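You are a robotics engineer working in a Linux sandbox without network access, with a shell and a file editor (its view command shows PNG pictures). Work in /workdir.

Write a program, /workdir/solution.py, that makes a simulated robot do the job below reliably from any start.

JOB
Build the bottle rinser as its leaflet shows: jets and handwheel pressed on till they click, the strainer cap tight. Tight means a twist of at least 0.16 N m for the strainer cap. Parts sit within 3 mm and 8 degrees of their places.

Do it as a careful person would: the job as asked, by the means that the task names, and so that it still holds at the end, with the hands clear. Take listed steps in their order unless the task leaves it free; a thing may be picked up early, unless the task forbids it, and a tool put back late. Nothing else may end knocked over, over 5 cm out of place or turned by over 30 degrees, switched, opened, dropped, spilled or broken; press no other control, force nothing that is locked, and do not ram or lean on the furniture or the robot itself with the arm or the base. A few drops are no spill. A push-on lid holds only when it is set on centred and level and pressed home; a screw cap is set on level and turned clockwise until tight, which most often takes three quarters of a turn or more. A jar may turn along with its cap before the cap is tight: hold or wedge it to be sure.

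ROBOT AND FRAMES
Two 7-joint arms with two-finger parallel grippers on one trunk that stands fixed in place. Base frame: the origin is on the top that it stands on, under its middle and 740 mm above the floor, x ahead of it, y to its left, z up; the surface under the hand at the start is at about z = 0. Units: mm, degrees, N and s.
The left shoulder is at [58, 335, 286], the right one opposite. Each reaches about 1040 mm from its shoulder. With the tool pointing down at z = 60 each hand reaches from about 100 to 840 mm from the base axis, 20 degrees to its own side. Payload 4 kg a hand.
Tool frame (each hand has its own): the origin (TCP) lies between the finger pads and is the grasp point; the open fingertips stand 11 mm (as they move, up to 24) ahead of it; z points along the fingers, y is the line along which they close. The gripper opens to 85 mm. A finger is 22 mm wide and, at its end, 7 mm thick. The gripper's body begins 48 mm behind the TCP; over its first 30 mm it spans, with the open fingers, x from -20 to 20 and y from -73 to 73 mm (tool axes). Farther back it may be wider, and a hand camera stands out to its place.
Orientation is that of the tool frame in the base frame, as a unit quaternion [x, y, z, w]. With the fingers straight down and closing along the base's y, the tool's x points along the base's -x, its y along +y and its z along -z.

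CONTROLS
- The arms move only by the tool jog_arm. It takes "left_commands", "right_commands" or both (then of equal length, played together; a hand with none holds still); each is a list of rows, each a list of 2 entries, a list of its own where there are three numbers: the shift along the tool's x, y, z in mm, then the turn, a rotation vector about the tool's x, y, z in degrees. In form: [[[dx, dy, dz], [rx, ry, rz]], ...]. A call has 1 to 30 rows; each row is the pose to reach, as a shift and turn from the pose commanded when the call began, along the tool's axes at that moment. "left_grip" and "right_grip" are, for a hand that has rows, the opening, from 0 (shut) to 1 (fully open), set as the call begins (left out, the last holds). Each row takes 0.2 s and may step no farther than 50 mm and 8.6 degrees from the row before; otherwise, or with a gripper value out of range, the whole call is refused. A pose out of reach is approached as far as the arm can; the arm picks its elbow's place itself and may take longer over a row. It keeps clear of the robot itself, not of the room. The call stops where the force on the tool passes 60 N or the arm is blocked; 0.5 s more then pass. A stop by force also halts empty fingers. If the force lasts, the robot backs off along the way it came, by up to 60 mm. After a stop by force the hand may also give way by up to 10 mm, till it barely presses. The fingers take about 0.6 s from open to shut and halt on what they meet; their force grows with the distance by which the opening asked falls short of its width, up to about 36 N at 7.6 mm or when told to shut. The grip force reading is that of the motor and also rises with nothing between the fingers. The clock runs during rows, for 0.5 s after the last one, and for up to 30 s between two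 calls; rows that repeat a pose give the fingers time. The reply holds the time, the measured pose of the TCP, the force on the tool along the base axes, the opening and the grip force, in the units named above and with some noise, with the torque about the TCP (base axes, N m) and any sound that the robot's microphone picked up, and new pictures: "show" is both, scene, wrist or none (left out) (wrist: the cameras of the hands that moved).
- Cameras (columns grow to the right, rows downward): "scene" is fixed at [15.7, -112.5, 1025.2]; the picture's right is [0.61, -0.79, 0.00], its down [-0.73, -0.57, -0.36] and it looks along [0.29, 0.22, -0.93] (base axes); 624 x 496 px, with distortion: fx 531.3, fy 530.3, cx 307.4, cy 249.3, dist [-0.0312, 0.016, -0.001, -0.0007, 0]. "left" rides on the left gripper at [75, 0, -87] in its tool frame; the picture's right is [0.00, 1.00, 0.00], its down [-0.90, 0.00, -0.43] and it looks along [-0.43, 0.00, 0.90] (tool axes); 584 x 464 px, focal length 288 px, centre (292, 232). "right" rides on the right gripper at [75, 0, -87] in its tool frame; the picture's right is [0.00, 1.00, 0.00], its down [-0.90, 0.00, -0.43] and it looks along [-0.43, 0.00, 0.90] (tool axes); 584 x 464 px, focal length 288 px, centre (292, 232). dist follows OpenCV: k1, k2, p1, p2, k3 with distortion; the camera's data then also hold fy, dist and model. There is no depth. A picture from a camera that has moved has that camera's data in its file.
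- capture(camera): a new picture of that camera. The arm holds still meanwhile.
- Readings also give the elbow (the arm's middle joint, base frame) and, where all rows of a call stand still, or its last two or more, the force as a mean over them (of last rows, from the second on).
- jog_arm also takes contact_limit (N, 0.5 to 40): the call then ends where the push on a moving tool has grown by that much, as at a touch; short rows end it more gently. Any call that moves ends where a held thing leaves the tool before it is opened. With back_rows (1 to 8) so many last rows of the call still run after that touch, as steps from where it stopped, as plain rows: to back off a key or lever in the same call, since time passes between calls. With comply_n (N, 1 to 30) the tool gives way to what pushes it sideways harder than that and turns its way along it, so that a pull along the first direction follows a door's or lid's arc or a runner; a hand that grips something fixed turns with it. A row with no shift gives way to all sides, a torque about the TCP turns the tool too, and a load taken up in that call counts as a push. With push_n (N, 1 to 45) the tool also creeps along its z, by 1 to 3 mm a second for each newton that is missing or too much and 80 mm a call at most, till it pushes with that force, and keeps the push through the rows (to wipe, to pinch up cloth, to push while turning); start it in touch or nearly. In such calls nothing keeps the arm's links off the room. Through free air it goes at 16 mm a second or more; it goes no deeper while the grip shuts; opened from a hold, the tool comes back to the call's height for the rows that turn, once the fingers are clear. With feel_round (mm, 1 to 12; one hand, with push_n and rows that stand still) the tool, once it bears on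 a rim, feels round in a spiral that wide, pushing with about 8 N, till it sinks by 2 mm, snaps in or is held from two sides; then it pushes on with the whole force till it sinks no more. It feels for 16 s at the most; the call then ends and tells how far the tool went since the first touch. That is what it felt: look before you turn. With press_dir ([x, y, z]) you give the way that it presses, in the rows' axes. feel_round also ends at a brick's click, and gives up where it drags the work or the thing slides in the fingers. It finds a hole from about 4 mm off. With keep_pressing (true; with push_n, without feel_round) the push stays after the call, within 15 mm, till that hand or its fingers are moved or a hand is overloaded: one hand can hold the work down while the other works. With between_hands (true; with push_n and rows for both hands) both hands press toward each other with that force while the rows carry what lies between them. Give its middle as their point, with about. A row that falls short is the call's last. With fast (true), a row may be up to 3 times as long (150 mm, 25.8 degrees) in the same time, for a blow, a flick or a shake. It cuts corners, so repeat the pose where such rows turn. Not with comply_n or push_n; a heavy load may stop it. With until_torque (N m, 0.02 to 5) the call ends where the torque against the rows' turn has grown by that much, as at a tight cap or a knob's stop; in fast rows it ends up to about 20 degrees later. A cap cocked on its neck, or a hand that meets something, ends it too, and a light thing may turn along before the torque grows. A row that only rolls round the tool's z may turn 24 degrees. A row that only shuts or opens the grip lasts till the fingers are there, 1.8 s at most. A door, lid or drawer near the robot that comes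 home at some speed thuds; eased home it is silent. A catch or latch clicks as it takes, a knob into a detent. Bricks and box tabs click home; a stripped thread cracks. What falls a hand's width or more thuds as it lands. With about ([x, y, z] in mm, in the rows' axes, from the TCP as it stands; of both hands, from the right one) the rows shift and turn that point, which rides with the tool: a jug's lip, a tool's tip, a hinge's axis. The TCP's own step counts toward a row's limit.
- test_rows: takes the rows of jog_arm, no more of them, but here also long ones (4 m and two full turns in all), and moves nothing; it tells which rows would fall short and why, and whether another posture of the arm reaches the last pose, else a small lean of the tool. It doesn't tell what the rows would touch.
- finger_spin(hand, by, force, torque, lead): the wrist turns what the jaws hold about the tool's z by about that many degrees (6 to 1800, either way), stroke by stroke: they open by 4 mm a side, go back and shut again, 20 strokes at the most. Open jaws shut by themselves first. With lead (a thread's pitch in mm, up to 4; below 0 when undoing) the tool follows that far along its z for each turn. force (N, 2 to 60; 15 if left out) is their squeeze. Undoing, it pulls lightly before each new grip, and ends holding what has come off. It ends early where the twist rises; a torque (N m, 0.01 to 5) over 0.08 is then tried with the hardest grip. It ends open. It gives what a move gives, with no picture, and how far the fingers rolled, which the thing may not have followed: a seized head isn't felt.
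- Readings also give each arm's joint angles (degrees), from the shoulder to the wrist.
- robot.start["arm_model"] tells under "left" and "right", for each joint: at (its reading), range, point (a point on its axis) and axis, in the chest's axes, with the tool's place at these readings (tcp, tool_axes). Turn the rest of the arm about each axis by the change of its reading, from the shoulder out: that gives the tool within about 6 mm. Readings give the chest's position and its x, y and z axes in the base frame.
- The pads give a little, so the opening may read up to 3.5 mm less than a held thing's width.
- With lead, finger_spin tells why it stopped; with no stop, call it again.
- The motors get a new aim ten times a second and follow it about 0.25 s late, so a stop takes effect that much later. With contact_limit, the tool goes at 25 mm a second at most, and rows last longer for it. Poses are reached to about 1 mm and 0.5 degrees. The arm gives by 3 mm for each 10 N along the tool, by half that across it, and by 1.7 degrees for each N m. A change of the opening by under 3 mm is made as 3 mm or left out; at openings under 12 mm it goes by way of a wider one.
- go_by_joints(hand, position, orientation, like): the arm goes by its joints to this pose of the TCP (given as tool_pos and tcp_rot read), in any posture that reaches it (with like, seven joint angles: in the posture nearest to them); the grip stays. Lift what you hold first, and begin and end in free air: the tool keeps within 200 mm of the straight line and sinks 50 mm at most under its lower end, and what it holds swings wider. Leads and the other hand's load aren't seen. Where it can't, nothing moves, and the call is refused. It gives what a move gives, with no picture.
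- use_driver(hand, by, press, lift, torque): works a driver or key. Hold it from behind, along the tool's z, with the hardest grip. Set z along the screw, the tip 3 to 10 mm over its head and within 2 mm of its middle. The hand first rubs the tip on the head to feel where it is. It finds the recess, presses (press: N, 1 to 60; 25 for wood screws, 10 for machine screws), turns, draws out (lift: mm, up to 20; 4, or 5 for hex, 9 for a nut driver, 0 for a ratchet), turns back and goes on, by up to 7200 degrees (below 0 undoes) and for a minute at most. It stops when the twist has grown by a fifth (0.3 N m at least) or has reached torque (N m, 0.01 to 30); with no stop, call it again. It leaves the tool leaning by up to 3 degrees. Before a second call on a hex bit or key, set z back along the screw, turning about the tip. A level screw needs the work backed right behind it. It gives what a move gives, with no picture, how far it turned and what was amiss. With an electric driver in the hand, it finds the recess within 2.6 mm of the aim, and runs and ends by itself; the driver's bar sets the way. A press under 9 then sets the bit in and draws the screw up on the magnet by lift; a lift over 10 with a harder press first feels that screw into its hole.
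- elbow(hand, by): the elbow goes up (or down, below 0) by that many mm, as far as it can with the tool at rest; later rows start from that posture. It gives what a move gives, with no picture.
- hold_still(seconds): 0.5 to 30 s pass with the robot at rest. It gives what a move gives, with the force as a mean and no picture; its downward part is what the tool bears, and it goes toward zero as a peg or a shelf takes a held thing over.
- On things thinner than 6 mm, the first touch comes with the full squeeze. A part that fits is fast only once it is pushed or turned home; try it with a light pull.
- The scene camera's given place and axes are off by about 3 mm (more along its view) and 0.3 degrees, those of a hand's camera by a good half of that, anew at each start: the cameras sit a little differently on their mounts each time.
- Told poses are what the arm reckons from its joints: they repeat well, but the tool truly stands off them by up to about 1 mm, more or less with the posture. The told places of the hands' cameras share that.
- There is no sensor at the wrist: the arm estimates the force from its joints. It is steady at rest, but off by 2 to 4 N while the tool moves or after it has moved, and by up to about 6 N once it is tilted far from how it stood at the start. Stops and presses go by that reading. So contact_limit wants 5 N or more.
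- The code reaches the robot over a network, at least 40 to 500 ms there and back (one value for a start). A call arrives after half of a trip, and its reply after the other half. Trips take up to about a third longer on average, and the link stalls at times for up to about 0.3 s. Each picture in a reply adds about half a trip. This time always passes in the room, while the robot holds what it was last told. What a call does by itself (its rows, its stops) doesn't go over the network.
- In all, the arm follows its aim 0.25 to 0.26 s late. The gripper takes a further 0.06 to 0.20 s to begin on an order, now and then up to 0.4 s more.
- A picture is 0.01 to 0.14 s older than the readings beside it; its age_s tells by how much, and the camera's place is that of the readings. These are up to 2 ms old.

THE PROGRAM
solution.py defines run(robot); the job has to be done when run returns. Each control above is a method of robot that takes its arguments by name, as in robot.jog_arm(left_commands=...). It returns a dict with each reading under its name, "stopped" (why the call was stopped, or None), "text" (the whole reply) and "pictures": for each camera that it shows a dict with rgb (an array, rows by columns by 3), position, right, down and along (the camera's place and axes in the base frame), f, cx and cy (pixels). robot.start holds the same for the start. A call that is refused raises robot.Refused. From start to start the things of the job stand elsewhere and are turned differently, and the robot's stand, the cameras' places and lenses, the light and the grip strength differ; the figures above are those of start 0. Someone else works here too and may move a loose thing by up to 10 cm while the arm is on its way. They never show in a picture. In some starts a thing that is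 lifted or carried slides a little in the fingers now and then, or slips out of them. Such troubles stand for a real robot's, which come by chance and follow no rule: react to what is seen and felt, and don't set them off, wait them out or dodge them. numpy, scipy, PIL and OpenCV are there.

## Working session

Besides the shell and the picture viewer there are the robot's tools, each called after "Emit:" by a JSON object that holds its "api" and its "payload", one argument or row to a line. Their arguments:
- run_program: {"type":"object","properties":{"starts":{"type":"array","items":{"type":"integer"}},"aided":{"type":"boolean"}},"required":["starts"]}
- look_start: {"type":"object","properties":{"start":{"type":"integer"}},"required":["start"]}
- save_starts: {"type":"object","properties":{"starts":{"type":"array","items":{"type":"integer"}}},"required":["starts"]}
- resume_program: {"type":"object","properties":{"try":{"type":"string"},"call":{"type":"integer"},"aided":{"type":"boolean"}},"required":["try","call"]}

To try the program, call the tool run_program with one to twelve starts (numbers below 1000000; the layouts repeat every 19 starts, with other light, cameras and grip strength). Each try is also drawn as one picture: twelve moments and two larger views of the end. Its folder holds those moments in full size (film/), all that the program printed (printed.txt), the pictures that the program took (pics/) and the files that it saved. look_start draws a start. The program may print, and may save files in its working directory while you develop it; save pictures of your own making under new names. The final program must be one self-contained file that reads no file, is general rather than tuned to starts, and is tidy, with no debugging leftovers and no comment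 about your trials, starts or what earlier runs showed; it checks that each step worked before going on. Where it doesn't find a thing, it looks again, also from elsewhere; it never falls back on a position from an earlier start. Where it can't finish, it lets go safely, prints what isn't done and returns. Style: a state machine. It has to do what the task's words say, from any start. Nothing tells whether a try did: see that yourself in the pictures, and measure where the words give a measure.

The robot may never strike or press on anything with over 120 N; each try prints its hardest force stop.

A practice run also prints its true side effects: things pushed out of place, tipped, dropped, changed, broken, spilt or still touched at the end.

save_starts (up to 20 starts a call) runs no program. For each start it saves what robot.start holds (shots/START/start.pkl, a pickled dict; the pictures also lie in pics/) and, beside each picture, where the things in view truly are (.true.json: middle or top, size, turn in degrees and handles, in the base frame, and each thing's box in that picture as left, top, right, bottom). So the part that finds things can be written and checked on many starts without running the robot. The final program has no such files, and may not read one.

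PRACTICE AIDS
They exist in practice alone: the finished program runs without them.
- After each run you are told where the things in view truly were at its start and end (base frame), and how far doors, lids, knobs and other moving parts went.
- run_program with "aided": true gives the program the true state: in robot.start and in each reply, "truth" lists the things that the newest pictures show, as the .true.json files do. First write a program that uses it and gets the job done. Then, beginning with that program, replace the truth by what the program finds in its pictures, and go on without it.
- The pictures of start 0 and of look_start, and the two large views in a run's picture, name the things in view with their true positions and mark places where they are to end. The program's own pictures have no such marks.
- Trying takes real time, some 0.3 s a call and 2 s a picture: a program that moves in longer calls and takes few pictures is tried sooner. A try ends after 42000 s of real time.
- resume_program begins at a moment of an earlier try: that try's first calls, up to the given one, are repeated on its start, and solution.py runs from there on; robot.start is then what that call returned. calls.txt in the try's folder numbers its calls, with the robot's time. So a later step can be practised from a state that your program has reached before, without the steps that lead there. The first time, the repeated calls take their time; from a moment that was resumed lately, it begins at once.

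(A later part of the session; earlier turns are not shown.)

```bash
cd /workdir && cat src/f_task.py
```

```text
# ---------------------------------------------------------------- moving

class Arm:
    """One arm with its gripper and its camera."""

    STILL = [[0.0, 0.0, 0.0], [0.0, 0.0, 0.0]]

    def __init__(self, robot, name):
        self.robot, self.name, self.side = robot, name, SIDE[name]
        self.chain = Chain(robot.start["arm_model"][name], np.array(robot.start["chest position"], float))
        self.rest = np.array([330.0, 430.0 * self.side, 300.0])
        self.mount, self.calibrated = np.zeros(6), False
        self.camera_poses, self.bias = [], np.zeros(3)
        # Postures to which no way was found.
        self.shunned = []
        # Whether a click has been heard, and where the hand was when it felt something leave it.
        self.clicked, self.slipped = False, None
        self.read(robot.start)

    def read(self, reply):
        self.pos = reply[f"{self.name}_tool_pos"] + self.bias
        self.rot = Rotation.from_quat(reply[f"{self.name}_tcp_rot"]).as_matrix()
        self.q = np.array(reply[f"{self.name}_joint angles"], float)
        self.width, self.squeeze = reply[f"{self.name}_gripper_width"], reply[f"{self.name}_grip_force"]
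        self.clicked |= re.search(r"heard:.*(snap|click)", reply.get("text", "")) is not None
        if self.emptied(reply):
            self.slipped = self.pos
        return reply

    @staticmethod
    def emptied(reply):
        return "left the tool" in (reply.get("stopped") or "")

    def gripping(self):
        return self.squeeze > 0.6 and self.width > 5

    def column(self):
        return np.linspace((*self.chain.shoulder[:2], 40, 55), (*self.chain.shoulder[:2], 340, 55), 7)

    def look(self, other):
        """Takes a picture. The tool's pose is then reckoned from the camera's, so that the two agree exactly."""
        picture = self.robot.capture(camera=self.name)["pictures"][self.name]
        axes = np.stack([picture[key] for key in ("right", "down", "along")], 1)
        told = self.pos - self.bias
        self.camera_poses.append(self.rot.T @ np.column_stack([axes, picture["position"] - told]))
        camera = np.mean(self.camera_poses, 0)
        rot = Rotation.from_matrix(axes @ camera[:, :3].T).as_matrix()
        self.pos = picture["position"] - rot @ camera[:, 3]
        self.bias = self.pos - told
        body = np.concatenate([BOOM, self.column(), other.column(), other.chain.balls(other.q)[0]])
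        return View(picture, self.mount, self.pos, rot, self.width, body)

    def jog(self, rows, **options):
        return self.read(self.robot.jog_arm(**{f"{self.name}_commands": rows}, **options))

    def glide(self, pos, rot=None, stride=12.0, **options):
        """Goes straight to a pose, by at most stride a row; tells whether nothing was in the way."""
        rot = self.rot if rot is None else rot
        for _ in range(3):
            shift, twist = (pos - self.pos) @ self.rot, np.degrees(Rotation.from_matrix(self.rot.T @ rot).as_rotvec())
            count = min(30, int(max(np.linalg.norm(shift) / stride, np.linalg.norm(twist) / 4)) + 1)
            shares = np.arange(1, count + 1) / count
            reply = self.jog([[(share * shift).tolist(), (share * twist).tolist()] for share in shares], **options)
            if not self.emptied(reply):
                break
        return not reply["stopped"]

    def tug(self, shift, limit):
        """Lifts what is held a little, and tells whether it came; if it resists, the hand goes back."""
        start = self.pos
        came = self.glide(start + shift, stride=3.0, contact_limit=limit)
        if not came:
            self.glide(start, stride=3.0)
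        return came

    def swing(self, pos, rot, q):
        self.bias = np.zeros(3)
        reply = self.read(self.robot.go_by_joints(hand=self.name, position=pos.tolist(), like=q.tolist(),
                                                  orientation=Rotation.from_matrix(rot).as_quat().tolist()))
        if reply["stopped"]:
            raise Trouble(reply["stopped"])

    def grip(self, opening):
        if self.emptied(self.jog([self.STILL], **{f"{self.name}_grip": float(np.clip(opening / 85.0, 0, 1))})):
            self.jog([self.STILL] * 4)

    def push(self, force, **options):
        """Presses straight down."""
        self.jog([self.STILL] * 8, push_n=force, press_dir=(-UP @ self.rot).tolist(), **options)

    def screw(self):
        """Turns a cap clockwise; tells whether it came tight."""
        reply = self.read(self.robot.finger_spin(hand=self.name, by=900, force=15, torque=0.26, lead=2.5))
        return "rose to the torque asked for" in reply["text"]


# ---------------------------------------------------------------- the job

LEAFLET = ([("strainer", HOUSING_PLACE), ("cap", HOUSING_PLACE), ("handwheel", STEM_PLACE)]
           + [(kind, place) for kind in ("seal", "cone", "jet") for place in BOSS_PLACES])
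CLICKING = ("handwheel", "jet")
REVERSIBLE = ("seal", "strainer")
STATIONS = ((390, 470), (230, 370), (390, 260), (200, 170), (390, 60), (220, 0))
# How a part on its seat is worked home: the height on it to which the fingertips go, their opening on the way there
# and at work, and the forces with which they press in turn.
Finish = namedtuple("Finish", "height opened width forces")
FINISHES = {"strainer": Finish(34.0, 0.0, 0.0, (8,)),
            "cap": Finish(11.0, 47.0, 34.6, ()),
            "handwheel": Finish(22.0, 0.0, 0.0, (30, 38, 45)),
            "seal": Finish(9.0, 23.0, 23.0, (32, 40, 45)),
            "cone": Finish(28.0, 41.0, 41.0, (8,)),
            "jet": Finish(39.0, 40.0, 13.6, (30, 38, 45))}

State = enum.Enum("State", "SURVEY CHOOSE SEARCH INSPECT PICK CARRY INSERT ENGAGE LEAVE SET_DOWN EXAMINE SECURE "
                           "RECOVER FINISH DONE")


class Step:
    """One part to be fitted at one place of the base."""

    def __init__(self, kind, place):
        self.kind, self.place, self.spec = kind, place[:2], SPECS[kind]
        self.tries = self.presses = self.searches = 0
        self.fastened = self.done = False

    def seat(self, base, level):
        return Thing(self.kind, base.at((*self.place, level)), np.eye(3))

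    def miss(self, base, part):
        """How far a part's foot is off this seat's axis, and its level over the plate."""
        local = (part.pos - base.pos) @ base.rot
        return np.linalg.norm(local[:2] - self.place), local[2]


class Job:
    """The state machine. Each state's method does its work and returns the next state."""

    def __init__(self, robot):
        self.robot = robot
        self.arms = {name: Arm(robot, name) for name in HANDS}
        self.arm = self.arms["left"]
        self.bench = Bench([arm.chain.shoulder for arm in self.arms.values()])
        self.steps = [Step(kind, place) for kind, place in LEAFLET]
        self.step = self.part = self.held = self.lost = self.base = None
        self.surveys = self.troubles = self.snags = 0
        self.outdated = True

    def run(self):
        state = State.SURVEY
        while state is not State.DONE:
            try:
                state = getattr(self, state.name.lower())()
            except (Trouble, self.robot.Refused) as trouble:
                print(f"{state.name.lower()}: {trouble}")
                self.troubles += 1
                state = State.DONE if state is State.FINISH else State.RECOVER if self.troubles < 60 else State.FINISH
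        missing = [step.kind for step in self.steps if not step.done]
        print("not fitted: " + ", ".join(missing) if missing else "the rinser is built")

    # ------------------------------------------------------------ shared moves

    @property
    def other(self):
        return self.arms["left" if self.arm.name == "right" else "right"]

    def planner(self, without=None, firm=None):
        return Planner(self.arm, self.other, self.bench.terrain(without), self.bench.unseen, firm)

    def body(self):
        """Points (tool frame) on the hand and on what it holds."""
        width = int(self.arm.width)
        load = [self.held.at(self.held.shape.skin[::9])] if self.held else []
        return np.concatenate([*gripper(width, width), *load])

    def look(self):
        return self.arm.look(self.other)

    def travel(self, pos, rot, q):
        planner, banned = self.planner(), []
        while q is not None and len(banned) < 5:
            route = planner.route(self.body(), q, banned)
            if route is None:
                break
            places, _, axes = self.arm.chain.forward(route)
            places[-1, 7], axes[-1] = pos, rot
            for leg in range(1, len(route)):
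                try:
                    self.arm.swing(places[leg, 7], axes[leg], route[leg])
                except self.robot.Refused:
                    banned.append(route[leg - 1:leg + 1])
                    break
            else:
                return
        self.arm.shunned += [] if q is None else [q]
        raise Trouble("no free way to the pose")

    def hover(self, pos, rot, q, least, way=UP):
        """Travels to where the hand stands clear over a pose."""
        planner = self.planner()
        above = pos + way * planner.lift(self.body(), pos, rot, least, way)
        self.travel(above, rot, planner.shifted(q, above, rot))

    def rise(self, least=20.0):
        """Draws the hand up, clear of everything; tells whether nothing stopped it."""
        arm = self.arm
        way = UP if self.held else way_in(arm.rot)
        return arm.glide(arm.pos + way * self.planner().lift(self.body(), arm.pos, arm.rot, least, way), stride=8.0)

    def park(self):
        arm = self.arm
        if np.linalg.norm(arm.pos - arm.rest) > 10:
            rot = tool_axes(90.0 * arm.side)
            self.travel(arm.rest, rot, self.planner().posture(arm.rest, rot)[0])

    def use(self, name):
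        """Takes one arm into use, with the other out of its way."""
        self.arm = self.arms[name]
        self.arm = self.other
        self.park()
        self.arm = self.other

    def glances(self, aims, depth, hint=None):
        """Pictures of points (each with its offset from the picture's middle), as far as they can be had."""
        views = []
        for point, side in aims:
            pose = self.planner().vantage(point, depth, side, self.arm.rot if hint is None else hint)
            if pose:
                self.travel(pose.pos, pose.rot, pose.q)
                views.append(self.look())
        return views

    def close_look(self, point):
        """Two near pictures of a point, from either side."""
        side = np.copysign(40.0, (point - self.arm.pos) @ self.arm.rot[:, 1])
        for depth in (95.0, 150.0):
            views = self.glances([(point, side), (point, -side)], depth)
            if len(views) == 2:
                return views
        raise Trouble("no place to look from")

    def assembly(self):
        """The shape of the base as far as it is built."""
        return base_shape([(SHAPES[step.kind], np.append(step.place, step.spec.home)) for step in self.steps
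                           if step.done and step.kind not in ("strainer", "jet")])

    def calibrate(self):
        """Corrects the place of the hand's camera by pictures of the base, and returns them."""
        arm, views = self.arm, []
        for yaw, pitch in ((0, 0), (90, 0), (150, -20), (30, -30), (-70, 0)):
            rot = tool_axes(yaw * arm.side, pitch)
            pos = self.base.pos - rot @ (30.0, 0.0, 120.0)
            pose = self.planner().choose(pos[None], rot[None], np.zeros(1), gripper(85, 85))
            if pose:
                self.travel(pose.pos, pose.rot, pose.q)
                views.append(self.look())
        self.base = fit(self.base, views, (20, 20, 3, 0.05, 0.05, 5), (6, 6, 4, 4, 3, 3, 2, 2, 2, 2), calibrate=True)
        arm.calibrated = True
        return views

    def locate_base(self, views, others):
        """Measures the base anew; tells whether it still stands where it stood."""
        base = Thing("base", self.base.pos, self.base.rot, self.assembly())
        others = [*others, *(part for part in self.bench.fitted.values() if part.kind == "jet")]
        base = fit(base, views, (3, 3, 1.5, 0.15, 0.15, 1), (5, 4, 3, 2, 2, 1.5), others=others)
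        base.score = np.mean([agreement(base, view, others)[0] for view in views])
        self.outdated = base.score < 0.2 or np.linalg.norm(base.pos - self.bench.base.pos) > 6
        if not self.outdated:
            self.base = base
        return not self.outdated

    def check_hold(self, give=0.0):
        """Measures how the held part sits in the fingers, and returns the picture."""
        arm, view = self.arm, self.look()
        held = held_pose(self.held, view, [self.bench.terrain()], give)
        if not arm.gripping() and not (held.kind == "seal" and held.score > 0.33):
            self.held, self.lost = None, arm.pos if arm.slipped is None else arm.slipped
            raise Trouble(f"the {held.kind} isn't in the fingers")
        self.held, arm.slipped = held, None
        return view

    def load(self):
        """The held part, in the base frame."""
        return self.held.moved(self.arm.pos, self.arm.rot)

    def bring(self, goal, **options):
        """Moves the held part straight to a goal, turning it as little as can be."""
        rot = align(self.load().axis, goal.axis) @ self.arm.rot
        return self.arm.glide(goal.pos - rot @ self.held.pos, rot, **options)

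    def straighten(self):
        """Sets the held part upright about its foot, since the hand yields as it presses."""
        self.check_hold(1.5)
        if 1.5 < angle(self.load().axis, UP) < 15:
            self.bring(Thing(self.held.kind, self.load().pos, np.eye(3)), contact_limit=15)

    def entered(self):
        """Whether the held part has got past its seat's rim."""
        spec = self.step.spec
        offset, level = self.step.miss(self.base, self.load())
        return offset < 6 and level < (spec.mouth + spec.entered) / 2 + 1

    def release(self):
        """Opens the fingers, and returns the part as it was left."""
        part, self.held = self.load(), None
        self.arm.grip(max(self.arm.width, SPECS[part.kind].width) + RELEASE)
        return part

    def resting_places(self, kind, axes):
        """Goals on free spots for a part with one of the axes, which are given with their costs."""
        skin = SHAPES[kind].skin - SHAPES[kind].middle
        return [(Thing.about(kind, spot + (lift - (skin @ frame(axis)[2]).min()) * UP, axis), cost + 0.4 * lift)
                for spot in self.bench.free_spots(self.arm.pos, self.arm.side) for axis, cost in axes for lift in (0.5, 8)]

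    def restaging(self, kind):
        """Goals from which a part can be taken anew: standing if it can stand, or else lying."""
        lying = [(unit(way - 0.085 * UP * (kind == "jet")), 5.0) for way in heading(np.arange(0.0, 360.0, 60.0))]
        return self.resting_places(kind, lying + [(UP, 0.0)] * (kind != "jet"))

    def wedged(self, part):
        """A seal that sits askew on a boss needs a grip that squashes it, and can't be put on so."""
        return part.kind == "seal" and self.bench.on_base(part) and part.centre[2] > PLATE_Z + 10

    def plan_grasp(self):
        part, step = self.part, self.step
        random = np.random.default_rng(part.setbacks)
        firm = Terrain(self.bench.fixed, self.bench.fitted.values()) if part.setbacks >= 4 else None
        planner = self.planner(part, firm)
        ends = [part, part.flipped()] if part.kind in REVERSIBLE and part.axis[2] < 0.7 else [part]

        def best(goals, direct):
            grasps = [planner.grasp(end, goals, direct, lambda: random.uniform(0, min(part.setbacks, 3))) for end in ends]
            return min(filter(None, grasps), key=lambda grasp: grasp.cost, default=None)

        wanted = part.kind == step.kind and not self.wedged(part)
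        direct = best([(step.seat(self.base, step.spec.entered), 0.0)], True) if wanted else None
        if direct and (direct.cost < 9 or part.setbacks):
            return direct
        restaged = best(self.restaging(part.kind), False)
        return restaged if not direct or restaged and restaged.cost + 4 < direct.cost else direct

    # ------------------------------------------------------------ states

    def survey(self):
        """Looks over the whole bench with both hands' cameras."""
        if self.surveys == 6:
            return State.FINISH
        shift = min(self.surveys, 1) * 55.0 * heading(137.5 * self.surveys)
        self.surveys += 1
        views = []
        for name in HANDS:
            self.use(name)
            side = self.arm.side
            self.arm.grip(85.0)
            views += self.glances([((x, side * y, 0.0) + shift, 0.0) for x, y in STATIONS], 215.0, tool_axes(90.0 * side))
        furniture = find_furniture(views, self.assembly())
        if not furniture:
            return State.SURVEY
        self.bench.furnish(*furniture)
        self.base = self.bench.base
        for name in reversed(HANDS):
            if not self.arms[name].calibrated:
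                self.use(name)
                views += self.calibrate()
        for view in views:
            view.refresh()
        self.bench.furnish(furniture[0], self.base, *furniture[2:])
        self.bench.fitted = {step: step.seat(self.base, step.spec.home) for step in self.bench.fitted}
        self.bench.update(views)
        self.lost, self.outdated = None, False
        return State.CHOOSE

    def choose(self):
        """Picks the next step of the leaflet, a part and the arm to move it. Strays on the base are moved first."""
        bench, waiting = self.bench, [step for step in self.steps if not step.done]
        if not waiting or waiting[0].tries >= 20:
            return State.FINISH
        if self.outdated:
            return State.SURVEY
        if self.lost is not None:
            return State.SEARCH
        if self.step in waiting and self.step in bench.fitted:
            return State.EXAMINE
        kind = waiting[0].kind
        strays = [part for part in bench.loose if bench.on_base(part)]
        parts = [part for part in strays if part.setbacks < 7] or [part for part in bench.loose if part.kind == kind]
        if not parts:
            return State.SURVEY
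        waiting[0].tries += 1
        self.part = min(parts, key=lambda part: (part.setbacks, part.score < SURE[part.kind], -part.centre[2]))
        swap = self.part.setbacks % 3 == 2 and abs(self.part.centre[1]) < 260
        self.use("left" if (self.part.centre[1] > 0) != swap else "right")

        def merit(step):
            free = all(step.miss(self.base, part)[0] > 30 for part in strays if part is not self.part)
            return free, np.linalg.norm(step.seat(self.base, 0).pos - self.arm.chain.shoulder)

        self.step = max((step for step in waiting if step.kind == kind), key=merit)
        return State.INSPECT

    def search(self):
        """Looks round the place where a part went missing."""
        point, self.lost = self.lost * (1, 1, 0), None
        self.bench.update(self.glances([(point + 70.0 * way, 0.0) for way in heading(np.arange(45.0, 360.0, 90.0))], 190.0))
        return State.CHOOSE

    def inspect(self):
        """Measures the chosen part and its neighbours from near."""
        part = self.part
        part.setbacks += 1
        views = self.close_look(part.centre)
        self.bench.refit_edges(views)
        self.bench.update(views, part.centre)
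        part.setbacks -= 1
        if part in self.bench.loose:
            return State.PICK
        if self.bench.lacking(part.kind):
            self.lost = part.centre
        return State.CHOOSE

    def pick(self):
        arm, part, spec = self.arm, self.part, SPECS[self.part.kind]
        grasp = self.plan_grasp()
        part.setbacks += 1
        if not grasp:
            raise Trouble(f"no grasp for the {part.kind}")
        arm.grip(grasp.opening)
        self.hover(grasp.pos, grasp.rot, grasp.q, 30.0, way_in(grasp.rot))
        view, others = self.look(), neighbours(part, self.bench.parts(part))
        again = fit(part, [view], (2, 2, 0.2, 1, 1, 1), others=others)
        score, share = agreement(again, view, others, hues=HUES)
        shift = again.centre - part.centre
        if share > 0.3 and (score < 0.8 * FOUND[part.kind] or np.linalg.norm(shift) > 3.5):
            raise Trouble(f"the {part.kind} isn't where it was")
        goal = grasp.pos + 0.7 * shift * (share > 0.3)
        if not arm.glide(goal + 8.0 * way_in(grasp.rot), grasp.rot, stride=5.0, contact_limit=10):
            raise Trouble("the fingers met something")
        if not arm.glide(goal, grasp.rot, stride=2.0, contact_limit=8) and np.linalg.norm(arm.pos - goal) > 2.5:
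            raise Trouble("the fingers met something")
        arm.grip(spec.shut - 5.0 * self.wedged(part))
        held = grasp.part.shifted(goal - grasp.pos).seen_from(arm.pos, arm.rot)
        self.held = Thing.about(part.kind, held.centre * (1, 0, 1), unit(held.axis * (1, 0, 1)))
        if not (arm.gripping() or part.kind == "seal") or arm.width > spec.width + 3.5:
            self.release()
            raise Trouble(f"the fingers didn't close on the {part.kind} alone")
        if not arm.tug(12.0 * (part.axis if part.axis[2] > 0.97 else UP), 9 if self.bench.on_base(part) else 20):
            self.release()
            raise Trouble(f"the {part.kind} didn't come along")
        self.bench.loose.remove(part)
        self.snags = 0
        self.rise()
        self.check_hold()
        return State.CARRY if grasp.direct else State.SET_DOWN

    def carry(self):
        """Takes the held part over its seat."""
        step = self.step
        place = self.planner().placing(self.held, [(step.seat(self.base, step.spec.entered), 0.0)])
        if not place:
            return State.SET_DOWN
        self.hover(place.pos, place.rot, place.q, step.spec.mouth - step.spec.entered + 36.0)
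        return State.INSERT

    def insert(self):
        """Lines the held part up with its seat and lowers it."""
        step, spec = self.step, self.step.spec
        view = self.check_hold()
        self.snags += 1
        if not self.locate_base([view], [self.load()]) or self.snags > 4:
            return State.SET_DOWN
        if angle(self.load().axis, UP) > 10:
            return State.CARRY
        clear = 35.0 if step.kind == "cap" else spec.mouth
        self.bring(step.seat(self.base, clear + 12.0), stride=5.0, contact_limit=10)
        self.check_hold()
        self.bring(step.seat(self.base, clear + 4.0), stride=3.0, contact_limit=10)
        self.arm.clicked = False
        ring = step.kind in ("seal", "cone")
        self.bring(step.seat(self.base, spec.entered - 1.0), stride=1.6, contact_limit=10 if ring else 7)
        return State.LEAVE if ring else State.ENGAGE

    def engage(self):
        """Feels for the seat if the part has met its rim, and presses in a part that clicks."""
        arm, clicking = self.arm, self.step.kind in CLICKING
        if not self.entered():
            arm.push(15 if clicking else 9, feel_round=4)
            self.straighten()
        for force in (30, 38) * clicking:
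            if self.entered() and not arm.clicked:
                arm.push(force)
                if not arm.clicked:
                    self.straighten()
        if arm.clicked or self.entered() or not arm.tug(9.0 * UP, 8):
            return State.LEAVE
        self.rise(28.0)
        return State.INSERT

    def leave(self):
        """Lets go of the part on its seat."""
        step = self.step
        step.fastened, step.presses = self.arm.clicked and step.kind in CLICKING, 0
        self.bench.fitted[step] = step.seat(self.base, max(step.miss(self.base, self.release())[1], step.spec.home))
        self.rise()
        return State.EXAMINE

    def set_down(self):
        """Puts the held part on a free spot, to be taken anew."""
        goals = self.restaging(self.held.kind) + self.resting_places(self.held.kind, [(self.load().axis, 12.0)])
        place = self.planner().placing(self.held, goals)
        if not place:
            raise Trouble("no place to put the part down")
        self.hover(place.pos, place.rot, place.q, 20.0)
        self.check_hold()
        self.arm.glide(place.pos + 8.0 * UP, stride=5.0, contact_limit=8)
        self.arm.glide(place.pos - 4.0 * UP, stride=2.0, contact_limit=6)
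        self.put_back(self.release())
        self.rise()
        return State.CHOOSE

    def put_back(self, part):
        part.score, part.setbacks = SURE[part.kind], self.part.setbacks
        self.bench.loose.append(part)

    def examine(self):
        """Sees how the part sits on its seat."""
        step, spec, bench = self.step, self.step.spec, self.bench
        left = bench.fitted[step]
        views = self.close_look(left.centre)
        if not self.locate_base(views, [left]):
            return State.SURVEY
        del bench.fitted[step]
        part = seated_pose(step.seat(self.base, spec.home), spec.mouth - spec.home, views, [bench.terrain()])
        if part.score < SEATED[step.kind]:
            self.lost = left.centre
            return State.CHOOSE
        offset, level = step.miss(self.base, part)
        fast = step.fastened or step.kind not in (*CLICKING, "cap") or step.presses >= 2
        home = offset < 4 and level < spec.home + (2.6 if step.presses else 1.8)
        spent = step.presses >= (4 if level < spec.mouth - 3 else 2)
        if not home and (offset > 4 or angle(part.axis, UP) > 20 or spent) and not step.fastened:
            self.put_back(part)
            return State.CHOOSE
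        bench.fitted[step] = part if step.kind == "jet" and not home else step.seat(self.base, max(level, spec.home))
        if not (home and fast) and step.presses < 4:
            return State.SECURE
        step.done, self.arm.shunned = True, []
        return State.CHOOSE

    def secure(self):
        """Screws the cap tight, or presses another part home."""
        arm, step, finish = self.arm, self.step, FINISHES[self.step.kind]
        part = self.bench.fitted[step]
        level = step.miss(self.base, part)[1]
        grasping = finish.opened > finish.width
        step.presses += 1
        tips = step.seat(self.base, level if grasping else step.spec.home).at((0, 0, finish.height))
        pose = self.planner(part).upright(tips, finish.width, finish.opened, part.axis)
        if not pose:
            raise Trouble(f"no way to get at the {step.kind}")
        arm.grip(finish.opened)
        self.hover(pose.pos, pose.rot, pose.q, 36.0)
        if not self.locate_base([self.look()], [part]):
            return State.SURVEY
        goal = np.append(step.seat(self.base, 0.0).pos[:2], pose.pos[2])
        arm.glide(goal + (level - step.spec.home + 6.0) * UP, pose.rot, stride=5.0, contact_limit=10)
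        arm.glide(goal, pose.rot, stride=2.0, contact_limit=7)
        if grasping and arm.pos[2] > goal[2] + 3:
            raise Trouble("the fingers met something")
        arm.clicked = False
        if step.kind == "cap":
            step.fastened = any(arm.screw() for _ in range(3))
        elif step.kind == "seal":
            arm.push(finish.forces[min(step.presses, 3) - 1])
        else:
            if grasping:
                arm.grip(0.0)
            for force in finish.forces:
                if not arm.clicked:
                    arm.push(force)
            step.fastened |= arm.clicked and step.kind in CLICKING
            if grasping:
                arm.grip(finish.opened)
        self.rise()
        return State.EXAMINE

    def recover(self):
        """Gets the hand clear after a trouble, and takes stock of what it holds."""
        if not self.held and self.arm.gripping():
            self.arm.grip(self.arm.width + RELEASE)
        self.rise()
        if not self.held:
            return State.CHOOSE
        self.check_hold()
        self.snags += 1
        onward = self.snags < 3 and self.held.kind == self.step.kind and not self.outdated
        return State.CARRY if onward else State.SET_DOWN

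    def finish(self):
        """Lets go of whatever is held, and takes both arms out of the way."""
        if self.held:
            self.arm.glide(self.arm.pos * (1, 1, 0), stride=4.0, contact_limit=6)
            self.release()
            self.rise()
        self.park()
        self.use(self.arm.name)
        return State.DONE


def run(robot):
    Job(robot).run()
```

```bash
cd /workdir && cat src/d_world.py
```

```text
# ---------------------------------------------------------------- the bench

class Terrain:
    """A height map of the bench."""

    CELL = 2.0
    CORNER = np.array([-200.0, -900.0])
    CELLS = (550, 900)
    PLACES = np.moveaxis(np.indices(CELLS), 0, -1) * CELL + CORNER

    def __init__(self, heights=0.0, parts=()):
        self.heights = np.full(self.CELLS, heights, np.float32)
        self.grown = {}
        for part in parts:
            self.add_points(part.at(part.shape.skin))

    @classmethod
    def cells(cls, points):
        index = ((np.asarray(points)[..., :2] - cls.CORNER) / cls.CELL + 0.5).astype(int)
        return np.clip(index[..., 0], 0, cls.CELLS[0] - 1), np.clip(index[..., 1], 0, cls.CELLS[1] - 1)

    @classmethod
    def local(cls, thing):
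        """The cells' places in the frame of an upright thing."""
        return (cls.PLACES - thing.pos[:2]) @ thing.rot[:2, :2]

    def add_points(self, points):
        np.maximum.at(self.heights, self.cells(points), points[:, 2].astype(np.float32))

    def add_block(self, thing, low, high):
        """A block in a thing's frame, from its low corner (x, y) to its high one (x, y, z)."""
        x, y = np.meshgrid(np.arange(low[0], high[0] + 0.1), np.arange(low[1], high[1] + 0.1))
        self.add_points(thing.at(np.stack([x.ravel(), y.ravel(), np.full(x.size, high[2])], 1)))

    def widened(self, radius):
        """The map of the greatest heights within a radius."""
        if radius not in self.grown:
            size = 2 * int(round(radius / self.CELL)) + 1
            self.grown[radius] = cv2.dilate(self.heights, cv2.getStructuringElement(cv2.MORPH_ELLIPSE, (size, size)))
        return self.grown[radius]

    def height(self, points, radius=0):
        return self.widened(radius)[self.cells(points)]

    def gaps(self, thing):
        """The least and the most that a part may float over what lies under it, if it is placed to within 4 mm."""
        skin = thing.at(thing.shape.skin[::9])
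        under = self.height(skin + 4.0 * heading(np.arange(0.0, 360.0, 60.0))[:, None])
        gaps = np.percentile(skin[:, 2] - under, 3, axis=1)
        return gaps.min(), gaps.max()

    def hides(self, points, eye):
        path = points + unit(eye - points) * np.array([5.0, 10.0, 17.0, 26.0])[:, None, None]
        return (path[..., 2] < self.height(path)).any(0)

    def meet(self, view, pixel, lift):
        """Where a pixel's ray first comes within lift of the ground."""
        path = view.on_level(pixel, np.arange(140.0, -1.0, -2.0)[:, None])
        return path[np.argmax(path[:, 2] <= self.height(path) + lift)]


COUNTS = {"jet": 4, "seal": 4, "handwheel": 1, "cap": 1, "cone": 4, "strainer": 1}
FOUND = {"jet": 0.33, "seal": 0.4, "handwheel": 0.36, "cap": 0.45, "cone": 0.48, "strainer": 0.42}
SURE = {"jet": 0.48, "seal": 0.6, "handwheel": 0.5, "cap": 0.62, "cone": 0.68, "strainer": 0.62}
SEATED = {"jet": 0.25, "seal": 0.4, "handwheel": 0.4, "cap": 0.65, "cone": 0.5, "strainer": 0.6}
# The colours that hold true over the shining plate and in the hand's shadow.
HUES = ("blue", "red", "orange")


class Bench:
    """What is known of the bench: the fixed things, the loose parts and the fitted ones."""

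    def __init__(self, shoulders):
        self.board = self.base = self.leaflet = self.cloth = None
        self.loose, self.fitted, self.refuted = [], {}, []
        self.stands = np.zeros(Terrain.CELLS)
        for centre, radius, top in [(shoulder[:2], 48, 340) for shoulder in shoulders] + [((12, 0), 62, 105)]:
            self.stands[np.linalg.norm(Terrain.PLACES - centre, axis=2) < radius] = top
        self.barred = self.stands > 0
        unexplored = np.maximum(140, 1.39 * (Terrain.PLACES[..., 0] - 440))
        self.fixed = np.maximum(self.stands, unexplored)
        # The level below which a part may lie that hasn't been seen.
        self.unseen = 100.0

    def furnish(self, board, base, leaflet, cloth):
        self.board, self.base, self.leaflet, self.cloth = board, base, leaflet, cloth
        ground = Terrain(np.maximum(self.stands, 135 * cloth))
        ground.add_block(board, (-130, -350), (130, 350, 0))
        ground.add_block(board, (83, -306), (113, -110, RACK_Z - BOARD_Z))
        ground.add_block(base, (-82, -113), (82, 113, 0))
        ground.add_block(base, (82, -95), (104, -81, -5))
        ground.add_block(base, STEM_PLACE[:2] - 11, STEM_PLACE + (11, 11, 0))
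        for post, place in SHAPES["base"].posts:
            ground.add_points(base.at(post.skin + place))
        behind, along = np.moveaxis(Terrain.local(leaflet), 2, 0)
        slope = np.where((behind > -1) & (np.abs(along) < 213), 2 + 1.39 * behind, 0)
        self.fixed = np.maximum(ground.heights, np.where(behind > 230, 900, slope))
        self.barred = (self.stands > 0) | cloth | (slope > 15) | (behind > 200)

    def refit_edges(self, views):
        """Places the board and the leaflet as near pictures show them, since an arm errs a little with its posture."""
        board, leaflet = (fit(thing, views, (1.5, 1.5, 0.05, 0.01, 0.01, 0.3), (5, 4, 3, 2), others=self.parts())
                          for thing in (self.board, self.leaflet))
        self.furnish(board, self.base, leaflet, self.cloth)

    def parts(self, without=None):
        return [part for part in self.loose + list(self.fitted.values()) if part is not without]

    def terrain(self, without=None):
        return Terrain(self.fixed, self.parts(without))

    def on_base(self, part):
        x, y, z = (part.centre - self.base.pos) @ self.base.rot
        return abs(x) < 85 and abs(y) < 115 and z > 0

    def lacking(self, kind):
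        return COUNTS[kind] - sum(part.kind == kind for part in self.parts())

    def update(self, views, near=None):
        """Measures anew the loose parts that the pictures show, and seeks those that are lacking."""
        ground = Terrain(self.fixed, self.fitted.values())
        doubtful = []
        for part in list(self.loose):
            seeing = best_views(views, part.centre, 4)
            if len(seeing) < 2 or (near is not None and np.linalg.norm(part.centre - near) > 130):
                continue
            again = settle(part, seeing, ground, neighbours(part, self.parts(part)))
            if again.score > FOUND[part.kind]:
                part.pos, part.rot, part.score = again.pos, again.rot, again.score
            else:
                self.refuted.append(part)
            if again.score < SURE[part.kind]:
                self.loose.remove(part)
                doubtful += [part] * (again.score > FOUND[part.kind])
        for kind in COUNTS:
            if self.lacking(kind):
                options = [part for part in doubtful if part.kind == kind]
                options += find_parts(kind, self.lacking(kind), views, ground, self.barred, self.parts())
                for part in sorted(options, key=self.belief, reverse=True):
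                    if self.lacking(kind) and not any(overlaps(part, other) for other in self.parts()):
                        self.adopt(part, doubtful)
        self.unseen = 42.0

    def belief(self, part):
        """A part's score, less for an odd stance, an odd place, or a place that a close look has refuted."""
        refuted = sum(old.kind == part.kind and overlaps(old, part) for old in self.refuted)
        odd = part.kind != "jet" and part.axis[2] < 0.9 and abs(part.axis[2]) > 0.15
        far = (np.abs((part.centre - self.board.pos) @ self.board.rot)[:2] > (270, 470)).any()
        return part.score * 0.7 ** refuted * 0.85 ** (int(odd) + int(far or self.on_base(part)))

    def adopt(self, part, earlier):
        """Adds a loose part; one that lies where an earlier one lay carries on that one's record."""
        for old in earlier:
            if old is not part and old.kind == part.kind and overlaps(old, part):
                old.pos, old.rot, old.score = part.pos, part.rot, part.score
                part = old
        self.loose.append(part)

    def free_spots(self, near, side):
        """Two roomy places, on the board or beside it, where a hand can put a part down."""
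        heights = self.terrain().heights
        x, y = np.moveaxis(Terrain.PLACES, 2, 0)
        room = sum(ndimage.distance_transform_edt((np.abs(heights - level) < 1) & ~self.barred) for level in (0, BOARD_Z))
        merit = np.minimum(room * Terrain.CELL, 75) - 0.06 * np.hypot(x - near[0], y - near[1])
        merit[(x < 170) | (x > 470) | (side * y < -40) | (side * y > 440) | (np.hypot(x - 60, side * y - 335) < 190)] = -99
        spots = []
        for _ in range(2):
            cell = np.unravel_index(merit.argmax(), merit.shape)
            spots.append(np.append(Terrain.PLACES[cell], heights[cell]))
            merit[np.hypot(x - x[cell], y - y[cell]) < 70] = -99
        return spots


# ---------------------------------------------------------------- finding things

def stances(kind):
    """Directions that a loose part's axis may have."""
    rings = {"jet": [(0, 1), (15, 8), (30, 16), (45, 24), (60, 30), (73, 36), (84, 40), (95, 48), (107, 36), (120, 24),
                     (140, 16), (160, 8)],
             "strainer": [(0, 1), (35, 8), (65, 12), (90, 16)],
             "seal": [(0, 1), (30, 8), (55, 10), (85, 8)],
             "cone": [(0, 1), (27, 8), (58, 12), (90, 12), (120, 10), (150, 8), (180, 1)]}
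    rings = rings.get(kind, [(0, 1), (25, 6), (60, 12), (90, 16), (120, 12), (155, 6), (180, 1)])
    return np.concatenate([np.sin(np.radians(tilt)) * heading(np.arange(count) * 360.0 / count)
                           + np.cos(np.radians(tilt)) * UP for tilt, count in rings])


def slide(thing, view, radius):
    """Shifts a thing on its level, by up to radius, to where it matches a picture best."""
    points, tangents, weights, spots, colours = thing.outline(view.pos)
    if ((points - view.pos) @ view.rot[:, 2]).min() < 40:
        return thing
    uv = view.project(points)
    du, dv = unit(view.project(points + 0.1 * tangents) - uv).T
    middle = view.project(thing.centre)
    reach = int(radius * view.f / ((thing.centre - view.pos) @ view.rot[:, 2])) + 2
    low = np.floor(uv.min(0)).astype(int) - 2
    width, height = np.ceil(uv.max(0)).astype(int) + 3 - low
    window = np.float32([[1, 0, reach - low[0]], [0, 1, reach - low[1]]])

    def match(image, pixels, values):
        pattern = np.zeros((height, width) + image.shape[2:], np.float32)
        col, row = (np.round(pixels).astype(int) - low).clip(0, (width - 1, height - 1)).T
        np.add.at(pattern, (row, col), values)
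        patch = cv2.warpAffine(image, window, (width + 2 * reach, height + 2 * reach), flags=cv2.INTER_NEAREST)
        return cv2.matchTemplate(patch, pattern, cv2.TM_CCORR)

    doubled = np.stack([dv * dv - du * du, -2 * du * dv], 1) * (weights / weights.sum())[:, None]
    merit = cv2.GaussianBlur(match(view.grain(thing.kind), uv, doubled), (0, 0), 0.7)
    if len(spots):
        merit *= sum(match(view.colour(name), view.project(spots[colours == name]), 1.0 / len(spots))
                     for name in set(colours)) ** 2
    _, best, _, where = cv2.minMaxLoc(merit)
    found = thing.shifted(view.on_level(middle + where - reach, thing.centre[2]) - thing.centre)
    found.score = best
    return found


def agreement(thing, view, others=(), margin=2.0, hues=None):
    """How well a picture bears a thing out (0 to 1), and the share of the thing that it shows.

    With hues, only those of the thing's colours are asked for.
    """
    _, uv, normals, weights, share = view.trace(thing, others, margin)
    if len(uv) < 8:
        return 0.0, 0.0
    doubled = np.stack([normals[:, 0] ** 2 - normals[:, 1] ** 2, 2 * normals[:, 0] * normals[:, 1]], 1)
    along = np.sum(sample(view.grain(thing.kind), uv[None])[0] * doubled, 1)
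    score = max(0.0, float(along @ weights / weights.sum()))
    spots, colours = thing.outline(view.pos)[3:]
    shown = view.shows(spots, margin)
    for other in others:
        shown &= ~other.hides(spots, view.pos)
    for name in set(colours[shown]).intersection(hues or colours):
        score *= float(sample(view.colour(name), view.project(spots[shown & (colours == name)])[None]).mean())
    return score, share


def judge(thing, views, others=(), least=2, hues=None):
    """Sets a thing's score from the pictures that show enough of it, the better ones counting more."""
    scores = [score for score, share in (agreement(thing, view, others, hues=hues) for view in views) if share > 0.3]
    scores = sorted(scores + [0.0] * (least - len(scores)), reverse=True)
    thing.score = float(np.average(scores, weights=0.6 ** np.arange(len(scores))))
    return thing


def by_score(thing):
    return thing.score


def neighbours(thing, parts):
    return [part for part in parts if np.linalg.norm((part.centre - thing.centre)[:2]) < 100]


def best_views(views, point, count, size=20.0):
    """The pictures that show a place whole, nearest and steepest first."""
    around = point + size * heading(np.arange(0.0, 360.0, 60.0))
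    showing = [view for view in views if view.shows(around).all() and angle(view.pos - point, UP) < 58]
    return sorted(showing, key=lambda v: np.linalg.norm(v.pos - point) ** 2 / (v.pos[2] - point[2]))[:count]


def settle(thing, views, ground, others=()):
    """Fits a part to the pictures. It is taken to stand upright where that suits them nearly as well."""
    others = [ground, *others]
    ray = (views[0].pos - thing.centre) / (views[0].pos[2] - thing.centre[2])
    thing = max((judge(thing.shifted(rise * ray), views, others) for rise in (0, -4, 4, -8, 8)), key=by_score)
    options = [thing, thing.flipped()] if thing.kind == "cap" else [thing]
    thing = max((judge(fit(option, views, (5, 5, 5, 15, 15, 15), (4, 3, 3, 2, 2, 1.5), others=others), views, others)
                 for option in options), key=by_score)
    if thing.kind in ("seal", "strainer") and thing.axis[2] < 0:
        thing = judge(thing.flipped(), views, others)
    foot = ground.height(thing.centre + 7.0 * heading(np.arange(0.0, 360.0, 45.0)))
    if thing.kind == "jet" or thing.axis[2] < 0.8 or np.ptp(foot) > 1:
        return thing
    upright = Thing(thing.kind, (*thing.centre[:2], foot[0]), np.eye(3))
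    upright = judge(fit(upright, views, (5, 5, 0.3, 0.01, 0.01, 0.01), (4, 3, 2, 1.5), others=others), views, others)
    return upright if upright.score > 0.92 * thing.score else thing


@functools.lru_cache(maxsize=28)
def cue(kind, view):
    """A map of where a picture hints at a part of a kind, and the size in pixels of such a hint."""
    size = (9.0 if kind == "jet" else 1.4 * SHAPES[kind].radius) * view.f / view.pos[2]
    strength = {"seal": lambda: view.colour("blue"),
                "handwheel": lambda: view.colour("red"),
                "jet": lambda: view.colour("orange"),
                "cap": lambda: 0.5 * view.colour("dark") * view.colour("grey"),
                "cone": lambda: 1.5 * np.linalg.norm(view.grain(kind), axis=2) * view.colour("white"),
                "strainer": lambda: np.linalg.norm(view.grain(kind), axis=2) * view.colour("pale")}[kind]()
    return cv2.GaussianBlur(strength, (0, 0), 0.5 * size), size


def hints(kind, view, ground, barred):
    """The places and pixels at which a picture hints at a part of a kind."""
    strength, size = cue(kind, view)
    peaks = (strength == ndimage.maximum_filter(strength, int(size) + 3)) & (strength > 0.22)
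    found = []
    for pixel in np.argwhere(peaks)[:200, ::-1]:
        point = ground.meet(view, pixel, 12.0)
        if (angle(view.pos - point, UP) < 52 and not barred[Terrain.cells(point)] and view.shows(point[None], 6.0)[0]
                and all(np.linalg.norm(point - other) > 8 for other, _ in found)):
            found.append((point, pixel))
    return found


def jet_guesses(view, pixel, views, ground):
    """Poses of a jet whose orange tip shows at a pixel; the other pictures tell the tip's height."""
    path = view.on_level(pixel, np.arange(4.0, 135.0, 2.0)[:, None])
    seen = np.array([other.shows(path) for other in views])
    orange = np.array([sample(cue("jet", other)[0], other.project(path)[None])[0] for other in views])
    tip = path[np.argmax((seen * (orange - 0.15)).sum(0))]
    jets = [Thing("jet", tip - 72.0 * axis, frame(axis)) for axis in stances("jet")]
    return [jet for jet in jets if rests(jet, ground, 5.0)]


def guesses(kind, view, pixel, ground):
    """Poses, over all stances, of a part that rests on the ground where a pixel looks."""
    shape = SHAPES[kind]
    floor = float(ground.height(ground.meet(view, pixel, 12.0)))
    depths = [(axis, -((shape.skin[::7] - shape.middle) @ frame(axis)[2]).min()) for axis in stances(kind)]
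    return [Thing.about(kind, view.on_level(pixel, floor + depth), axis) for axis, depth in depths]


def overlaps(a, b):
    """Whether two parts would take up the same room."""
    if a.kind == b.kind == "jet":
        return min(np.linalg.norm(a.at((0, 0, z)) - b.at((0, 0, z))) for z in (13, 40, 73)) < 9
    if a.kind != b.kind and "cone" in (a.kind, b.kind):
        return np.linalg.norm(a.centre - b.centre) < 6
    cores = [np.linspace(t.at((0, 0, 8)), t.at((0, 0, 73)), 14) if t.kind == "jet" else t.centre[None] for t in (a, b)]
    apart = np.linalg.norm(cores[0][:, None] - cores[1], axis=2).min()
    return apart < 0.6 * sum(6 if t.kind == "jet" else min(t.shape.radius, t.shape.height) for t in (a, b))


def rests(part, ground, slack=0.0):
    """Whether a part lies on the ground, or is a jet that stands in a hole."""
    stands_in_hole = part.kind == "jet" and part.axis[2] > 0.95
    least, most = ground.gaps(part)
    return most > -5 - slack - 11 * stands_in_hole and least < 12 + slack


def find_parts(kind, wanted, views, ground, barred, known):
    """Parts of a kind that the pictures show, other than the known ones; upright ones are sought first."""
    found, seeds = [], []

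    def explained(view, point):
        parts = [part for part in known if part.kind != "cone" or kind == "cone"]
        parts += [part for part in found if part.score > SURE[kind]]
        return any(part.hides((point + (point - view.pos) * (part.kind == kind))[None], view.pos)[0] for part in parts)

    hinted = [(view, point, pixel) for view in views for point, pixel in hints(kind, view, ground, barred)]
    for view, point, pixel in sorted(hinted, key=lambda seed: np.linalg.norm(seed[0].pos - seed[1])):
        if sum(np.linalg.norm(point - other) < 14 for _, other, _ in seeds) < 2 and not explained(view, point):
            options = jet_guesses(view, pixel, views, ground) if kind == "jet" else guesses(kind, view, pixel, ground)
            seeds.append((view, point, options))
    radius = {"jet": 4.0, "cone": 24.0}.get(kind, 12.0)
    for upright in (True, False):
        leads = [(view, point, sorted((slide(guess, view, radius) for guess in options
                                       if (guess.axis[2] > 0.99) == upright), key=by_score, reverse=True)[:3])
                 for view, point, options in seeds if not explained(view, point)]
        leads = sorted((lead for lead in leads if lead[2]), key=lambda lead: -lead[2][0].score)
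        for view, point, options in leads[:12 if upright else 45]:
            if sum(part.score > SURE[kind] for part in found) >= wanted:
                return found
            if explained(view, point):
                continue
            options = [settle(guess, [view] + [v for v in best_views(views, guess.centre, 4) if v is not view][:3],
                              ground) for guess in options if guess.score > 0.18]
            options = [part for part in options if part.score > FOUND[kind] and rests(part, ground)
                       and not any(overlaps(part, other) and other.score > part.score for other in found)]
            if options:
                part = max(options, key=by_score)
                found = [other for other in found if not overlaps(part, other)] + [part]
    return found


def colour_votes(views, name, level):
    """For each cell of the bench, the share of the pictures showing it in which it has a colour."""
    cells = Terrain.PLACES[::2, ::2].reshape(-1, 2)
    points = np.column_stack([cells, np.full(len(cells), level)])
    votes, counts = np.zeros(len(points)), np.zeros(len(points))
    for view in views:
        shown = np.linalg.norm(points - view.pos, axis=1) < 1.7 * view.pos[2]
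        shown[shown] = view.shows(points[shown], 8.0)
        col, row = np.round(view.project(points[shown])).astype(int).T
        votes[shown] += view.colour(name)[row, col]
        counts[shown] += 1
    share = (votes / np.maximum(counts, 1)).reshape(Terrain.CELLS[0] // 2, -1)
    return np.kron(share, np.ones((2, 2)))


def find_board(views, yellow):
    labels, count = ndimage.label(yellow)
    if not count:
        return None
    patch = labels == np.argmax(np.bincount(labels[yellow]))
    centre, size, degrees = cv2.minAreaRect(Terrain.PLACES[patch].astype(np.float32))
    if abs(max(size) - 700) > 40 or abs(min(size) - 260) > 40:
        return None
    yaw = (degrees + (90 if size[0] > size[1] else 0) + 90) % 180 - 90
    board = Thing("board", (*centre, BOARD_Z), turn(UP, yaw))
    return fit(board, views, (10, 10, 0.05, 0.01, 0.01, 3), (8, 6, 4, 3, 2))


def find_base(views, board, yellow, shape):
    depth = ndimage.distance_transform_edt(~yellow & (np.abs(Terrain.local(board)) < (130, 350)).all(2))
    centre = np.append(Terrain.PLACES[depth > 0.9 * depth.max()].mean(0), PLATE_Z)
    seeing = best_views(views, centre, 4, 70.0)
    if not seeing:
        return None
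    options = [slide(Thing("base", centre, turn(UP, yaw) @ board.rot, shape), seeing[0], 30.0)
               for yaw in np.arange(0.0, 360.0, 3.0)]
    base = fit(max(options, key=by_score), seeing, (10, 10, 0.5, 0.01, 0.01, 5), (5, 4, 3, 3, 2))
    return base if judge(base, seeing).score > 0.2 else None


def find_leaflet(views, board):
    """The leaflet leans back beyond the board; its lower edge is placed first, then its sides."""

    def contrast(leaflet, points, inward):
        total = []
        for view in views:
            inner, outer = leaflet.at(points + inward), leaflet.at(points - inward)
            shown = view.shows(inner, 6.0) & (np.linalg.norm(inner - view.pos, axis=1) < 450)
            if shown.any():
                pair = np.stack([view.project(inner[shown]), view.project(outer[shown])])
                total += list(np.clip(-np.diff(sample(view.log, pair)[..., 1], axis=0)[0], -0.4, 0.4))
        return np.sum(total) / (len(total) + 5)

    def best(options, points, inward):
        return max(options, key=lambda leaflet: contrast(leaflet, points, inward))

    views = [view for view in views if view.shows(board.at([(190, y, 0) for y in range(-200, 201, 50)])).sum() > 1]
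    lower, inward = np.array([(0, y, 2.0) for y in range(-140, 141, 20)]), np.array([2.5, 0, 1.5])
    leaflet = best([Thing("leaflet", board.at((x, 0, -BOARD_Z)), turn(UP, yaw) @ board.rot)
                    for x in range(140, 270, 3) for yaw in range(-8, 9)], lower, inward)
    if contrast(leaflet, lower, inward) < 0.05:
        return None
    ends = np.array([(0.723 * z, y, z + 2) for z in range(5, 120, 12) for y in (-210, 210)])
    leaflet = best([leaflet.shifted(y * leaflet.rot[:, 1]) for y in range(-180, 181, 3)], ends, ends * (0, -3 / 210, 0))
    return fit(leaflet, views, (3, 3, 0.1, 0.01, 0.01, 1), (2, 2, 1.5))


def find_furniture(views, assembly):
    """The board, the base, the leaflet and the cells under the cloth; None if one of the three isn't seen."""
    yellow = ndimage.binary_opening(colour_votes(views, "yellow", BOARD_Z) > 0.45, iterations=2)
    board = find_board(views, yellow)
    base = board and find_base(views, board, yellow, assembly)
    leaflet = base and find_leaflet(views, board)
    cloth = ndimage.binary_opening(colour_votes(views, "blue", 45.0) > 0.4, iterations=14)
    return leaflet and (board, base, leaflet, ndimage.binary_dilation(cloth, iterations=8))


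def held_pose(held, view, others, give):
    """Fits a held part (tool frame) to a picture; it may have slid and swung between the pads.

    One picture tells little of depth, so slides are taken to go downward. Of a squat part it tells little of a swing.
    give is how far the part may be expected to have been pushed up between the pads.
    """
    pos, rot = view.tool_pos, view.tool_rot
    down = unit(-rot[2] * (1, 0, 1))
    ways = np.stack([np.cross((0.0, 1.0, 0.0), down), (0.0, 1.0, 0.0), down], 1)
    pads = np.array([0.0, 0.0, finger_reach(SPECS[held.kind].width) - 8.0])
    squat = held.kind in ("cap", "handwheel", "seal")

    def fitted(guess, depth, swing):
        slack = (2.0, 0.5, depth, 0.7, swing, 0.7)
        return judge(fit(guess, [view], slack, (5, 4, 3, 2, 2, 1.5), rot @ ways, others, 1.0), [view], others, 1, HUES)

    def sought(swings):
        guesses = [held.moved(pads - spin @ pads + ways @ (aside, 0, drop), spin).moved(pos, rot)
                   for spin in turn((0.0, 1.0, 0.0), swings) for drop in range(-6, 13, 3) for aside in (0, -2.5, 2.5)]
        guesses.sort(key=lambda guess: -agreement(guess, view, others, 1.0, HUES)[0])
        return max((fitted(guess, 1.0, 0.3 if len(swings) == 1 else 3.0) for guess in guesses[:4]), key=by_score)

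    def ends(part):
        return view.project(part.at([(0, 0, 0), (0, 0, part.shape.height)]))

    best = fitted(held.moved(pos, rot), 0.15 + give, 0.2 if squat else 2.0)
    for swings, gain in ((np.zeros(1), 1.2), (np.arange(-30.0, 31.0, 6.0), 1.6 if squat else 1.2)):
        if best.score < 0.8 * max(held.score, SURE[held.kind]):
            other = sought(swings)
            if other.score > max(gain * best.score, 0.3) and np.abs(ends(other) - ends(best)).max() > 2.5:
                best = other
    found = best.seen_from(pos, rot) if best.score > 0.15 else held.shifted(0.0)
    found.score = best.score
    return found


def seated_pose(home, rise, views, others):
    """Fits a part that was left on its seat, up to rise over its home and maybe askew."""

    def judged(part):
        return judge(part, views, others, hues=HUES)

    options = [home.shifted(level * UP) for level in np.arange(0.0, rise + 3.0, 3.0)]
    options += [Thing.about(home.kind, home.centre + (rise - 3) * UP + 3 * way, unit(UP + 0.3 * way))
                for way in heading(np.arange(0.0, 360.0, 60.0))]
    options = sorted(map(judged, options), key=by_score, reverse=True)[:4]
    return max((judged(fit(option, views, (3, 3, 3, 8, 8, 8), (4, 3, 3, 2, 2, 1.5), others=others))
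                for option in options), key=by_score)
```

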